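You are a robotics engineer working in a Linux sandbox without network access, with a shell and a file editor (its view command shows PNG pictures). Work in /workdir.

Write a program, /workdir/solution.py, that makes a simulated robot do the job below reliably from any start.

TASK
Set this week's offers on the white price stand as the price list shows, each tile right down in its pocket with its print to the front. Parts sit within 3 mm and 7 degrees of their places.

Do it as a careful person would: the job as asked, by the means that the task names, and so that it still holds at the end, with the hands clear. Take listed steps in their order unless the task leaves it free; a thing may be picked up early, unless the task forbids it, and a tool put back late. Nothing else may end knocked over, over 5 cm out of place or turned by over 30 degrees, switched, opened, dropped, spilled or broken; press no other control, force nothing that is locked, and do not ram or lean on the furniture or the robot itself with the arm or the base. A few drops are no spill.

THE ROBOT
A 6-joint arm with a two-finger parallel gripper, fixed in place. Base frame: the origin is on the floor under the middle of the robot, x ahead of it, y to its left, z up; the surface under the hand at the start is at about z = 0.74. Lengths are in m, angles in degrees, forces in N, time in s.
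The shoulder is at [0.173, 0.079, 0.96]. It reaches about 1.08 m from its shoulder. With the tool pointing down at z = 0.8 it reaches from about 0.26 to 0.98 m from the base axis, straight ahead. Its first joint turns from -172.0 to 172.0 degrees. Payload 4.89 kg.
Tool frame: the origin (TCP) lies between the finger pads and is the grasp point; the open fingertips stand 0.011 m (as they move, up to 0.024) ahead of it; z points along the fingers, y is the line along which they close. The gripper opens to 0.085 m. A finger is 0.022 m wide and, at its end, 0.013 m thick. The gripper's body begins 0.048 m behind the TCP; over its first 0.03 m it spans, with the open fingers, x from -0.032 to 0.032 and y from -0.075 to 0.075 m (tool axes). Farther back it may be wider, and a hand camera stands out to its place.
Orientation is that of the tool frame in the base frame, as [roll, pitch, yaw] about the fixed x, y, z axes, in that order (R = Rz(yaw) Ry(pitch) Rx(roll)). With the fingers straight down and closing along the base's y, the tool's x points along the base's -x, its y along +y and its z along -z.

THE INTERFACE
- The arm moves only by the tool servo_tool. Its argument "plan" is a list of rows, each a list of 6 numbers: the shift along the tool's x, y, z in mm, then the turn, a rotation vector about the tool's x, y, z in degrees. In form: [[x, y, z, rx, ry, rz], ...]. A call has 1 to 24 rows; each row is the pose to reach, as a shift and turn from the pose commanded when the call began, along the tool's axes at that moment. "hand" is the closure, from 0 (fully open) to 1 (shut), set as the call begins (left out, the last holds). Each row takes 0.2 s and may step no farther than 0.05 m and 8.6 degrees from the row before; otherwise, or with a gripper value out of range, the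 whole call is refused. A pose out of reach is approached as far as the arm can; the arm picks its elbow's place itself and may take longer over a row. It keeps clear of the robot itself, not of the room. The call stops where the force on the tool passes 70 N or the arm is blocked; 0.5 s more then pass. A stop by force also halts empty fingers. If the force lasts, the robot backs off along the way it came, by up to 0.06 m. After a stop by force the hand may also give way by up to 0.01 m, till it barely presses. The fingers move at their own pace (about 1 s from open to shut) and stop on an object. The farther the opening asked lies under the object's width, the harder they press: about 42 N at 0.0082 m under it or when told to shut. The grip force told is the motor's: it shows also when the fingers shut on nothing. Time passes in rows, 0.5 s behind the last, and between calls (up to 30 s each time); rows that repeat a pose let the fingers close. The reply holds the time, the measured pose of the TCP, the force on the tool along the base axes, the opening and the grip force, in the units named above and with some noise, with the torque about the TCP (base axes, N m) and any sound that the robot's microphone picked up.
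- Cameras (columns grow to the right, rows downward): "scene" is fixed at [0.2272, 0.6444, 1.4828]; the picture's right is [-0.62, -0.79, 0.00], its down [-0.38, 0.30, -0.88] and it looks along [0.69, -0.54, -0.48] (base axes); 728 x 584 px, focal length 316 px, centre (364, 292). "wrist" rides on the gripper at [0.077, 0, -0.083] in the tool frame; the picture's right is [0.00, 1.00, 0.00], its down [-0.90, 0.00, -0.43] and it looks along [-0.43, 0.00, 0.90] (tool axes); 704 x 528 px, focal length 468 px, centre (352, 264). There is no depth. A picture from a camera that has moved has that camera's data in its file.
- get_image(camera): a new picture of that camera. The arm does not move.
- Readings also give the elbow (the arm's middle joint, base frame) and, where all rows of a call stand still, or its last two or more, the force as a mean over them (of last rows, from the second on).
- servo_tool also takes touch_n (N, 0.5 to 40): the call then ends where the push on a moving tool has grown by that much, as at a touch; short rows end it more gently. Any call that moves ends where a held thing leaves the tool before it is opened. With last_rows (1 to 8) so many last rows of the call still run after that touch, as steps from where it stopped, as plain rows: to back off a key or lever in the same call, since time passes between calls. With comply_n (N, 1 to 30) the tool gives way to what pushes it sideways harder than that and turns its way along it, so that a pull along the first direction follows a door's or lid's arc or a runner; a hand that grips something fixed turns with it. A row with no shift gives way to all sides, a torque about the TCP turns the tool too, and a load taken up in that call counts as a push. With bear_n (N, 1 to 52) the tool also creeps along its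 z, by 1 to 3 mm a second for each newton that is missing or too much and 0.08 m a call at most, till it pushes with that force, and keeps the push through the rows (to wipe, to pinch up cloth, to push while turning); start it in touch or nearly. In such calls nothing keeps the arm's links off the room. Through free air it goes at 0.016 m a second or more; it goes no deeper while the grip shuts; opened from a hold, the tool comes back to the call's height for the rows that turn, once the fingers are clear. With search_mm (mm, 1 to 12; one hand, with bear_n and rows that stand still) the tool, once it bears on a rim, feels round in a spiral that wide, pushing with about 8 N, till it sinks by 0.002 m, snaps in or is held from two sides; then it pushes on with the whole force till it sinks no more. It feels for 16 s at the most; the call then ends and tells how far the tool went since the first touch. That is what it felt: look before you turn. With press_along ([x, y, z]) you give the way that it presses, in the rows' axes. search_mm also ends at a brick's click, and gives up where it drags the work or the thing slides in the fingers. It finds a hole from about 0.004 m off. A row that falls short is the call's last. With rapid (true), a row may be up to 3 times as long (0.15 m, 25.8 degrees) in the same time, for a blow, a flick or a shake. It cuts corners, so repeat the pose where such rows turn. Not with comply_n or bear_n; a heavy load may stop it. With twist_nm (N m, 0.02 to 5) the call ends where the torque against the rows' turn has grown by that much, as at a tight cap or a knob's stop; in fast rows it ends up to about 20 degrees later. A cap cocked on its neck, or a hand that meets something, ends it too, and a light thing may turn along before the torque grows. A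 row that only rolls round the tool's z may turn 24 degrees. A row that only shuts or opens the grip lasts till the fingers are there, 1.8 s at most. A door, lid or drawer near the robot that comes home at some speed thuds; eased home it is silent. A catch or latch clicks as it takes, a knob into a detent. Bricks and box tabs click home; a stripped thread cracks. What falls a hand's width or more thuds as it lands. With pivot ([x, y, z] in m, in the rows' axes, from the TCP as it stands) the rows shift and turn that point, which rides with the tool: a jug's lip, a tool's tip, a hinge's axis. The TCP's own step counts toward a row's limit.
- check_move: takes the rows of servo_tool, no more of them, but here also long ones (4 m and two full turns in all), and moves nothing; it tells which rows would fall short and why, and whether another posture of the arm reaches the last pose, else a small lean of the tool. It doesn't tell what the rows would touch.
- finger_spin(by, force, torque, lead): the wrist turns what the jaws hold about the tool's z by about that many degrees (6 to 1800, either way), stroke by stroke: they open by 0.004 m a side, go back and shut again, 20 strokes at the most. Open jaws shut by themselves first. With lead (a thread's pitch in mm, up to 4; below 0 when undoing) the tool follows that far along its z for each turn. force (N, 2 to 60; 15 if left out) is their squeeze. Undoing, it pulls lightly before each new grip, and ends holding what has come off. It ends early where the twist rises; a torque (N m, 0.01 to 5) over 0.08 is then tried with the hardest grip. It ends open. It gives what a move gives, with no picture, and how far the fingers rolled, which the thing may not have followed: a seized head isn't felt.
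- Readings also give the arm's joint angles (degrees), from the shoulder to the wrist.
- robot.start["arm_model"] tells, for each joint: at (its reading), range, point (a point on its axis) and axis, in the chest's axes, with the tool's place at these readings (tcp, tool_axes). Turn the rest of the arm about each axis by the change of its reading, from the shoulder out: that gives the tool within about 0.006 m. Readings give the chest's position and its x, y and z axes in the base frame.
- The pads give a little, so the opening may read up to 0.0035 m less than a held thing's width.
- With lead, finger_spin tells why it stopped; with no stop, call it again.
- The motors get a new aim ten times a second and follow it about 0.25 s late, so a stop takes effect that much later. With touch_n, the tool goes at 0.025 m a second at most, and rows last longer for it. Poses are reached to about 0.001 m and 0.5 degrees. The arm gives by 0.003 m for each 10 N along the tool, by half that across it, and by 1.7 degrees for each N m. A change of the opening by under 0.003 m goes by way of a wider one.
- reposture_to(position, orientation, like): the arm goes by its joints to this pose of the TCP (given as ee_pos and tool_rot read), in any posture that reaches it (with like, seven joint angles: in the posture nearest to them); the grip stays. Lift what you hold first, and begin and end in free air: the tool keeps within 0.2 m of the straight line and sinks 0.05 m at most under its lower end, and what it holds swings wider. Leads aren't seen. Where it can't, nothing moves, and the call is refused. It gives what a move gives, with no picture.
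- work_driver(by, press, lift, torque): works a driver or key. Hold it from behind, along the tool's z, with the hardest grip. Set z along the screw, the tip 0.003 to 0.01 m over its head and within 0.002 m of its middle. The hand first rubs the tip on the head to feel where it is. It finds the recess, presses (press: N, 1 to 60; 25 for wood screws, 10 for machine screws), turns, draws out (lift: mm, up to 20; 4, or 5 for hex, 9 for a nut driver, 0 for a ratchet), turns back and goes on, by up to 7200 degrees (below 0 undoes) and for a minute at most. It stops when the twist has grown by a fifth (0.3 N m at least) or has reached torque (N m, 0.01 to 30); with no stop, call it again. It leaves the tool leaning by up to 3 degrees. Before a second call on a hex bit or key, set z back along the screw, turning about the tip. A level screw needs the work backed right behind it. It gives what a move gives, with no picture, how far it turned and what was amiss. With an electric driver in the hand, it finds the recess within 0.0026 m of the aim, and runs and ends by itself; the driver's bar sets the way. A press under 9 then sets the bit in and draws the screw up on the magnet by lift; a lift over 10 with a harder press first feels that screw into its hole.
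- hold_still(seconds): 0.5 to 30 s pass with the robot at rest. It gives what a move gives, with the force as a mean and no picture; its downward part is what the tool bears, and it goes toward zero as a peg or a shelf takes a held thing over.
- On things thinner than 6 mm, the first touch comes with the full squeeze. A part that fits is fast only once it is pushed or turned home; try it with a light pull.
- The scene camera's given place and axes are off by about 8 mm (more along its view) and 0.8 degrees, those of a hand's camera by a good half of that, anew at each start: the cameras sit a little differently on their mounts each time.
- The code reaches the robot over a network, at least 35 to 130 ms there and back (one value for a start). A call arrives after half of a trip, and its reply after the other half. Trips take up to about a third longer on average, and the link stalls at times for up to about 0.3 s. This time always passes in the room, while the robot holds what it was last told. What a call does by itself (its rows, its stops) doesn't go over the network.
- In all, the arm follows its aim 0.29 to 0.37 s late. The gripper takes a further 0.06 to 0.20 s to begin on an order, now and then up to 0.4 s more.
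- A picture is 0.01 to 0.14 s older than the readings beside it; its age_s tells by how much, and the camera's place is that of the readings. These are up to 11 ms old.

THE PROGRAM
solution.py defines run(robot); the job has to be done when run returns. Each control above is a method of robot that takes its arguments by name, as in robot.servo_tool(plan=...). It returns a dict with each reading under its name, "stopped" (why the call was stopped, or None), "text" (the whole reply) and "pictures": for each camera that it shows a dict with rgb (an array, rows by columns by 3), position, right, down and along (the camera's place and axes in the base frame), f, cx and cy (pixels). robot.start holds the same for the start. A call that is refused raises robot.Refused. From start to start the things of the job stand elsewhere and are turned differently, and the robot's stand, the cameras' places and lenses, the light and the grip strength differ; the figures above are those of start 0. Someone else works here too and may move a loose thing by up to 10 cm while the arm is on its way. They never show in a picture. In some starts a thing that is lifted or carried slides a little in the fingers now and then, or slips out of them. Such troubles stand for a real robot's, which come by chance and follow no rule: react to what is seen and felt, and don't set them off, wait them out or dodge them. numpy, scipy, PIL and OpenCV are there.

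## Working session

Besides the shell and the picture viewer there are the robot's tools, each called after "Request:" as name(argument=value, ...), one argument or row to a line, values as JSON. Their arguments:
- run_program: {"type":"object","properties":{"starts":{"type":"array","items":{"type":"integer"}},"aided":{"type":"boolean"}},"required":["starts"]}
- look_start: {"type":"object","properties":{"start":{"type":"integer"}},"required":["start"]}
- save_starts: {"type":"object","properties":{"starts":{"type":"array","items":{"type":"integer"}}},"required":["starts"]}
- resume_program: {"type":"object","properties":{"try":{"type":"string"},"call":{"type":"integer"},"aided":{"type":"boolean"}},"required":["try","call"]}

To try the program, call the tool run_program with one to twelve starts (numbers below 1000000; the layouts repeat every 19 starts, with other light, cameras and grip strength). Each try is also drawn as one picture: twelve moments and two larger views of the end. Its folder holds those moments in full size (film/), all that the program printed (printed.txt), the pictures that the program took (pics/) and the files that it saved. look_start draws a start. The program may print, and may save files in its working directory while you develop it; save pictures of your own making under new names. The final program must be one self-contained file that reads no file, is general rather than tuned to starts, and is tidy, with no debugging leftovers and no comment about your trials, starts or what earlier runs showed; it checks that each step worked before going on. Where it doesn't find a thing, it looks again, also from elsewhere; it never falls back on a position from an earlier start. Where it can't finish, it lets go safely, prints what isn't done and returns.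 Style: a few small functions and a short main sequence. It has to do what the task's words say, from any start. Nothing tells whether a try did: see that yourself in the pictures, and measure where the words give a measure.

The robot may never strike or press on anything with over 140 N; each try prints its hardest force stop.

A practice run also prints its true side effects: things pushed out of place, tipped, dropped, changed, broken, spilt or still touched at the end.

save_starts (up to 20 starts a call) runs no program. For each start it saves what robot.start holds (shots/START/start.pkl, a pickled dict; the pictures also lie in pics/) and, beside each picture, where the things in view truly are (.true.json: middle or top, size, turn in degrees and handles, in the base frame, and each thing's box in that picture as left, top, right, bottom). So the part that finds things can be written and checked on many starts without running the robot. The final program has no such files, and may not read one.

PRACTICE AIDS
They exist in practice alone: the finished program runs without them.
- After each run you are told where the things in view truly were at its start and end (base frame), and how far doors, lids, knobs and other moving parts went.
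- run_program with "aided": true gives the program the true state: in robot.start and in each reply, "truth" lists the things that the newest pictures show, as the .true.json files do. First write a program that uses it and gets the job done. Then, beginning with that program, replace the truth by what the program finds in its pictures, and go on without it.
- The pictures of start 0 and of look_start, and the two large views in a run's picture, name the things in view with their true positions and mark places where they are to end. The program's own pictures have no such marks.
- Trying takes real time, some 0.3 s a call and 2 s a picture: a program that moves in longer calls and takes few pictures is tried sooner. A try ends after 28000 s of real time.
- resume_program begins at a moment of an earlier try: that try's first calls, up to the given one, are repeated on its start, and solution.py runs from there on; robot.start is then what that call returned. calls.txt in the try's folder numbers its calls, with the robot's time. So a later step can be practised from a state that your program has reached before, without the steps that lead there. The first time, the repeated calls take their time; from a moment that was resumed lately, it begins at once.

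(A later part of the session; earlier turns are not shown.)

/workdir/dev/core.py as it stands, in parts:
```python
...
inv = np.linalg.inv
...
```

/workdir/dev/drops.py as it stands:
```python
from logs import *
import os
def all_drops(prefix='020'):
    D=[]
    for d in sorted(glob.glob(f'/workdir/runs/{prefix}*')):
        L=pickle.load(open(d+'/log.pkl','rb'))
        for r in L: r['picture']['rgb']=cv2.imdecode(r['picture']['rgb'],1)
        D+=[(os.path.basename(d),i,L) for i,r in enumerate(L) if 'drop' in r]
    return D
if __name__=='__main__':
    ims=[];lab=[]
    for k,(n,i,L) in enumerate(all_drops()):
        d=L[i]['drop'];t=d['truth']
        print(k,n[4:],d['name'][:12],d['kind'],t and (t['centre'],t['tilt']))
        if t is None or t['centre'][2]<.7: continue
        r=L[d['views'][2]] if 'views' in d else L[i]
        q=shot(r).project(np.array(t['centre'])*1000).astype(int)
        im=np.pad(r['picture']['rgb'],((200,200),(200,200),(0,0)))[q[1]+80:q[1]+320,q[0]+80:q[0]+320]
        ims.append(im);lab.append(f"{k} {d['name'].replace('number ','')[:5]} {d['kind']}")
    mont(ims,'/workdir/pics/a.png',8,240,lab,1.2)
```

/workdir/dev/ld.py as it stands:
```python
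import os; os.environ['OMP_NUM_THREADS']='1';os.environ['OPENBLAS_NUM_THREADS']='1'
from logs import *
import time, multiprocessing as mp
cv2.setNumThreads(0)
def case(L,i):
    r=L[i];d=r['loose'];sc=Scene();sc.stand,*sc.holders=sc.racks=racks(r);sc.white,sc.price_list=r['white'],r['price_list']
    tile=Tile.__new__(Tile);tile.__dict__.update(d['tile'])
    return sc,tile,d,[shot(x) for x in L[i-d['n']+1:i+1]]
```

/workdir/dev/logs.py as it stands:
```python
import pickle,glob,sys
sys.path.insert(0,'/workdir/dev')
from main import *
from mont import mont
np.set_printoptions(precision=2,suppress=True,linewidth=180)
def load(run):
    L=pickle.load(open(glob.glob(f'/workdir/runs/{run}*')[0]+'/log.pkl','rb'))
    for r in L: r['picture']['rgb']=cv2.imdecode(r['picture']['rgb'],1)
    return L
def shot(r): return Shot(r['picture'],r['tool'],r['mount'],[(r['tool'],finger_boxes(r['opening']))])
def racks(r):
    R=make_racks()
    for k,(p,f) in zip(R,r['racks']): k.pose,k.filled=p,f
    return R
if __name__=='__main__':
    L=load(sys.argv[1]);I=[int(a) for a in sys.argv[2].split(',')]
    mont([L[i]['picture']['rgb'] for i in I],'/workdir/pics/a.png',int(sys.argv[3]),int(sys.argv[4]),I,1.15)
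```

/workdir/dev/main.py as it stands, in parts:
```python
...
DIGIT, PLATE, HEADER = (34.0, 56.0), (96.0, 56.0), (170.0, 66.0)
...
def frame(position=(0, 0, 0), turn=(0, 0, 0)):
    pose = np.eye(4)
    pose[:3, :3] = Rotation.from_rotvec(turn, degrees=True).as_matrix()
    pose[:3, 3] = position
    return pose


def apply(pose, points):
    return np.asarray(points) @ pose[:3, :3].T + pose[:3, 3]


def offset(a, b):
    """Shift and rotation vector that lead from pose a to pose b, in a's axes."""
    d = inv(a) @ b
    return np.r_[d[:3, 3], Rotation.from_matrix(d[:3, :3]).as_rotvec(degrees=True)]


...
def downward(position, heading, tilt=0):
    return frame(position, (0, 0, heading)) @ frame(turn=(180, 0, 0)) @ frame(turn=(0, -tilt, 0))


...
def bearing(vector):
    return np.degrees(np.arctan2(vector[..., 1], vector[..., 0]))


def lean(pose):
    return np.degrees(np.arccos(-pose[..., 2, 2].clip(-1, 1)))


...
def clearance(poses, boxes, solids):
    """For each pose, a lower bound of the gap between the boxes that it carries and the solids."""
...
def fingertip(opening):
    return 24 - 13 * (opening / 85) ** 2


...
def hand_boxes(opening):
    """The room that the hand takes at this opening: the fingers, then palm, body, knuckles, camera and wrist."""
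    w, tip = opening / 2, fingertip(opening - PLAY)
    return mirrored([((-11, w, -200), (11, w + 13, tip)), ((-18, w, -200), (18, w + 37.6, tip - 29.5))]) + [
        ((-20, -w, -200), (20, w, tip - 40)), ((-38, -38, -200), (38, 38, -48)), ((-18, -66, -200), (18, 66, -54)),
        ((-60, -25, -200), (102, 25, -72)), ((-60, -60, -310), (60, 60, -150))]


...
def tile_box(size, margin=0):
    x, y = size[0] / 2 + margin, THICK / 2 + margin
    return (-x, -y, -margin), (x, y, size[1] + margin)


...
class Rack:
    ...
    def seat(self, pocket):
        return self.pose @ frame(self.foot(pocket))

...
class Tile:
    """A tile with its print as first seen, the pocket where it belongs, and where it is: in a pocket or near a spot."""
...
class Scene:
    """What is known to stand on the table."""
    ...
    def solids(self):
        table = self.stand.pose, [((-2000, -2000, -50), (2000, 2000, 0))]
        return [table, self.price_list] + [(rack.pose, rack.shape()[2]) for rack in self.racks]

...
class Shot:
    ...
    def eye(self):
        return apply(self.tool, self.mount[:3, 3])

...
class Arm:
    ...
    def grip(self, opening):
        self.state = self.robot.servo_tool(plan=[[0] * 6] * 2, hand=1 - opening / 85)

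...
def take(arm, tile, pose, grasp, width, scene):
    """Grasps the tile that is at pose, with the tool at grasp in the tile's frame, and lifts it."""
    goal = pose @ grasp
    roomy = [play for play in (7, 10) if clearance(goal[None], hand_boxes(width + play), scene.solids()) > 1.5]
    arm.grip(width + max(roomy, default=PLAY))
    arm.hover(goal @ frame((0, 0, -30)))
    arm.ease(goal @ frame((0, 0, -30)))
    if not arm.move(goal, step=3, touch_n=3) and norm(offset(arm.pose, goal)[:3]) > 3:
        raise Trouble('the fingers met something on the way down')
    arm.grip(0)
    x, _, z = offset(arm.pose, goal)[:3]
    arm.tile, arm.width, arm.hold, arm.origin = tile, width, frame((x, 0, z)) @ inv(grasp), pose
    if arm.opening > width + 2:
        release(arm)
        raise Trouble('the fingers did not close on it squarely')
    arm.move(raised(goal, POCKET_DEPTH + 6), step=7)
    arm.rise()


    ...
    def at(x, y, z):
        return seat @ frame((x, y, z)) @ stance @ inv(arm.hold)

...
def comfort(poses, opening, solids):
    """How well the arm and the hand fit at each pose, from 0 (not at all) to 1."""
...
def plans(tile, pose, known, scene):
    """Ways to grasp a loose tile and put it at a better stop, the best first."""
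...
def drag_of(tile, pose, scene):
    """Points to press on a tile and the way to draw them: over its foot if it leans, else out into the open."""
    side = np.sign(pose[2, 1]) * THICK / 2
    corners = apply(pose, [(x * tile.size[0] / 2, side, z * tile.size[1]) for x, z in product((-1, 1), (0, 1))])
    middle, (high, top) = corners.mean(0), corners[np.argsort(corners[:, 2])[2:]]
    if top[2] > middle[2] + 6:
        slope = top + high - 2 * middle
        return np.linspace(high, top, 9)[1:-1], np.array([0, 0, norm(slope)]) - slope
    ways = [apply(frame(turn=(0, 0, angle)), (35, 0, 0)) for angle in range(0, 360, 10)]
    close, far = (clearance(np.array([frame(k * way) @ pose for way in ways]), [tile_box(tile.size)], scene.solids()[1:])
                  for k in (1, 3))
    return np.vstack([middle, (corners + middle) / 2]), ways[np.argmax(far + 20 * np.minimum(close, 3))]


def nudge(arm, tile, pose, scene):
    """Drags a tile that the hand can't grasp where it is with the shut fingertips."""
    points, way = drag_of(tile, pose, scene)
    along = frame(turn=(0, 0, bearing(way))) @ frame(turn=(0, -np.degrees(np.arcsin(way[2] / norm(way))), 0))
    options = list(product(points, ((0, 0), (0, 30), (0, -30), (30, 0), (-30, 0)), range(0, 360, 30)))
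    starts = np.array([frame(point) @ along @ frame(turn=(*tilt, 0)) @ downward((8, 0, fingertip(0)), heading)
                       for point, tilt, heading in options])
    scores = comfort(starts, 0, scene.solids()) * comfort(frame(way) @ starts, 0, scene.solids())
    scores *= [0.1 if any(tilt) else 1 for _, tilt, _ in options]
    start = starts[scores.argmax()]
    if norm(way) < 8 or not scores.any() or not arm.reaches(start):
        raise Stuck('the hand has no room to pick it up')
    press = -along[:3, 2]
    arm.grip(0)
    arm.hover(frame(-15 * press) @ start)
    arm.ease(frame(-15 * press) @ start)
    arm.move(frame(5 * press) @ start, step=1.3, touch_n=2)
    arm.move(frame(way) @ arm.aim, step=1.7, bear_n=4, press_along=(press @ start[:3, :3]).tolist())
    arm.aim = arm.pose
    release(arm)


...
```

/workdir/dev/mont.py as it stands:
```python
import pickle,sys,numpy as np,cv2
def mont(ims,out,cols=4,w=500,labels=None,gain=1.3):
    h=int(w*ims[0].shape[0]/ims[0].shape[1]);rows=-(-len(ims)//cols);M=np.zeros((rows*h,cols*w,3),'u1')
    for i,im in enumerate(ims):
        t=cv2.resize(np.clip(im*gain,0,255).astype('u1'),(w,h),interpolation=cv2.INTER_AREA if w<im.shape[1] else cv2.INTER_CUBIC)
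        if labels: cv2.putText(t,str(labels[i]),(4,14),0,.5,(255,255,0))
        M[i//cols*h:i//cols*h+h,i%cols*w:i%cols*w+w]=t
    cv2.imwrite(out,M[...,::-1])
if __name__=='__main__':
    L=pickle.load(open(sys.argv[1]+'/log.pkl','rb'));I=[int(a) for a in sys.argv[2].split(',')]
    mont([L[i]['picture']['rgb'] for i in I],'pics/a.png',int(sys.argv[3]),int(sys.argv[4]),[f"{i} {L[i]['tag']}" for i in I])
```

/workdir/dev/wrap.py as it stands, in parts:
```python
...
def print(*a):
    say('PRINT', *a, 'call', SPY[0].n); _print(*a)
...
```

Request:
run_program(
  starts=[1,20,39],
  aided=true,
)

```text
start 1: the program ran to its end; ended at 640 s after 278 calls; force stops 0; side effects: none; picture: runs/024_start1/film.png
truly, at the start (base frame, m): price stand middle [0.621, -0.166, 0.816], turned -87.0 degrees; six cans nameplate middle [0.692, 0.218, 0.822], turned -88.0 degrees; number one tile middle [0.671, -0.457, 0.822], turned -88.0 degrees; number two tile middle [0.625, -0.594, 0.78], turned -88.0 degrees; number nine tile middle [0.67, -0.412, 0.822], turned -88.0 degrees; mint water nameplate middle [0.642, 0.217, 0.78], turned -88.0 degrees; number three tile middle [0.621, -0.459, 0.78], turned -88.0 degrees; number eight tile middle [0.672, -0.502, 0.822], turned -88.0 degrees; green tea nameplate middle [0.696, 0.108, 0.822], turned -88.0 degrees; number four tile middle [0.674, -0.547, 0.822], turned -88.0 degrees; number five tile middle [0.624, -0.549, 0.78], turned -88.0 degrees; offer header middle [0.744, 0.165, 0.869], turned -88.0 degrees; jasmine tea nameplate middle [0.646, 0.107, 0.78], turned -88.0 degrees; name holder middle [0.705, 0.164, 0.795], turned -88.0 degrees
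truly, at the end (base frame, m): price stand middle [0.621, -0.166, 0.816], turned -87.0 degrees; six cans nameplate middle [0.53, -0.085, 0.78], turned -87.0 degrees; number one tile middle [0.535, -0.163, 0.78], turned -87.0 degrees; number two tile middle [0.537, -0.204, 0.78], turned -87.0 degrees; number nine tile middle [0.54, -0.261, 0.78], turned -87.0 degrees; mint water nameplate middle [0.58, -0.082, 0.822], turned -87.0 degrees; number three tile middle [0.587, -0.202, 0.822], turned -87.0 degrees; number eight tile middle [0.59, -0.258, 0.822], turned -87.0 degrees; green tea nameplate middle [0.63, -0.079, 0.864], turned -87.0 degrees; number four tile middle [0.637, -0.199, 0.864], turned -87.0 degrees; number five tile middle [0.64, -0.255, 0.864], turned -87.0 degrees; offer header middle [0.685, -0.163, 0.911], turned -87.0 degrees; number seven tile middle [0.62, -0.414, 0.78], turned -88.0 degrees; jasmine tea nameplate middle [0.646, 0.107, 0.78], turned -88.0 degrees; number zero tile middle [0.622, -0.504, 0.78], turned -88.0 degrees

start 20: the program ran to its end; ended at 969 s after 400 calls; force stops 0; side effects: none; picture: runs/024_start20/film.png
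truly, at the start (base frame, m): price stand middle [0.621, -0.166, 0.816], turned -87.0 degrees; six cans nameplate middle [0.692, 0.218, 0.822], turned -88.0 degrees; number one tile middle [0.671, -0.457, 0.822], turned -88.0 degrees; number two tile middle [0.625, -0.594, 0.78], turned -88.0 degrees; number nine tile middle [0.67, -0.412, 0.822], turned -88.0 degrees; mint water nameplate middle [0.642, 0.217, 0.78], turned -88.0 degrees; number three tile middle [0.621, -0.459, 0.78], turned -88.0 degrees; number eight tile middle [0.672, -0.502, 0.822], turned -88.0 degrees; green tea nameplate middle [0.696, 0.108, 0.822], turned -88.0 degrees; number four tile middle [0.674, -0.547, 0.822], turned -88.0 degrees; number five tile middle [0.624, -0.549, 0.78], turned -88.0 degrees; offer header middle [0.744, 0.165, 0.869], turned -88.0 degrees; number seven tile middle [0.62, -0.414, 0.78], turned -88.0 degrees; price list middle [0.947, -0.37, 0.953], turned -90.0 degrees; jasmine tea nameplate middle [0.646, 0.107, 0.78], turned -88.0 degrees
truly, at the end (base frame, m): price stand middle [0.621, -0.166, 0.816], turned -87.0 degrees; six cans nameplate middle [0.53, -0.085, 0.78], turned -87.0 degrees; number one tile middle [0.534, -0.163, 0.78], turned -87.0 degrees; number two tile middle [0.536, -0.204, 0.78], turned -87.0 degrees; number nine tile middle [0.539, -0.261, 0.78], turned -87.0 degrees; mint water nameplate middle [0.58, -0.082, 0.822], turned -87.0 degrees; number three tile middle [0.586, -0.202, 0.822], turned -87.0 degrees; number eight tile middle [0.589, -0.257, 0.822], turned -87.0 degrees; green tea nameplate middle [0.63, -0.08, 0.864], turned -87.0 degrees; number four tile middle [0.636, -0.199, 0.864], turned -87.0 degrees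; number five tile middle [0.639, -0.255, 0.864], turned -87.0 degrees; offer header middle [0.684, -0.163, 0.911], turned -87.0 degrees; number seven tile middle [0.62, -0.414, 0.78], turned -89.0 degrees; jasmine tea nameplate middle [0.646, 0.107, 0.78], turned -88.0 degrees; number zero tile middle [0.622, -0.504, 0.78], turned -89.0 degrees
Trouble with the nameplate for step 1, -86 mm from the middle: it is not in the fingers.

start 39: the program ran to its end; ended at 628 s after 278 calls; force stops 0; side effects: none; picture: runs/024_start39/film.png
truly, at the start (base frame, m): price stand middle [0.621, -0.166, 0.816], turned -87.0 degrees; six cans nameplate middle [0.692, 0.218, 0.822], turned -88.0 degrees; number one tile middle [0.671, -0.457, 0.822], turned -88.0 degrees; number two tile middle [0.625, -0.594, 0.78], turned -88.0 degrees; number nine tile middle [0.67, -0.412, 0.822], turned -88.0 degrees; mint water nameplate middle [0.642, 0.217, 0.78], turned -88.0 degrees; number three tile middle [0.621, -0.459, 0.78], turned -88.0 degrees; number eight tile middle [0.672, -0.502, 0.822], turned -88.0 degrees; green tea nameplate middle [0.696, 0.108, 0.822], turned -88.0 degrees; number four tile middle [0.674, -0.547, 0.822], turned -88.0 degrees; number five tile middle [0.624, -0.549, 0.78], turned -88.0 degrees; offer header middle [0.744, 0.165, 0.869], turned -88.0 degrees
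truly, at the end (base frame, m): price stand middle [0.621, -0.166, 0.816], turned -87.0 degrees; six cans nameplate middle [0.53, -0.085, 0.78], turned -87.0 degrees; number one tile middle [0.534, -0.163, 0.78], turned -87.0 degrees; number two tile middle [0.536, -0.205, 0.78], turned -87.0 degrees; number nine tile middle [0.54, -0.261, 0.78], turned -87.0 degrees; mint water nameplate middle [0.58, -0.082, 0.822], turned -87.0 degrees; number three tile middle [0.586, -0.202, 0.822], turned -87.0 degrees; number eight tile middle [0.589, -0.258, 0.822], turned -86.0 degrees; green tea nameplate middle [0.63, -0.079, 0.864], turned -87.0 degrees; number four tile middle [0.636, -0.199, 0.864], turned -87.0 degrees; number five tile middle [0.639, -0.255, 0.864], turned -87.0 degrees; offer header middle [0.684, -0.163, 0.911], turned -87.0 degrees; number seven tile middle [0.62, -0.414, 0.78], turned -89.0 degrees; jasmine tea nameplate middle [0.646, 0.107, 0.78], turned -88.0 degrees; number zero tile middle [0.622, -0.504, 0.78], turned -89.0 degrees
```

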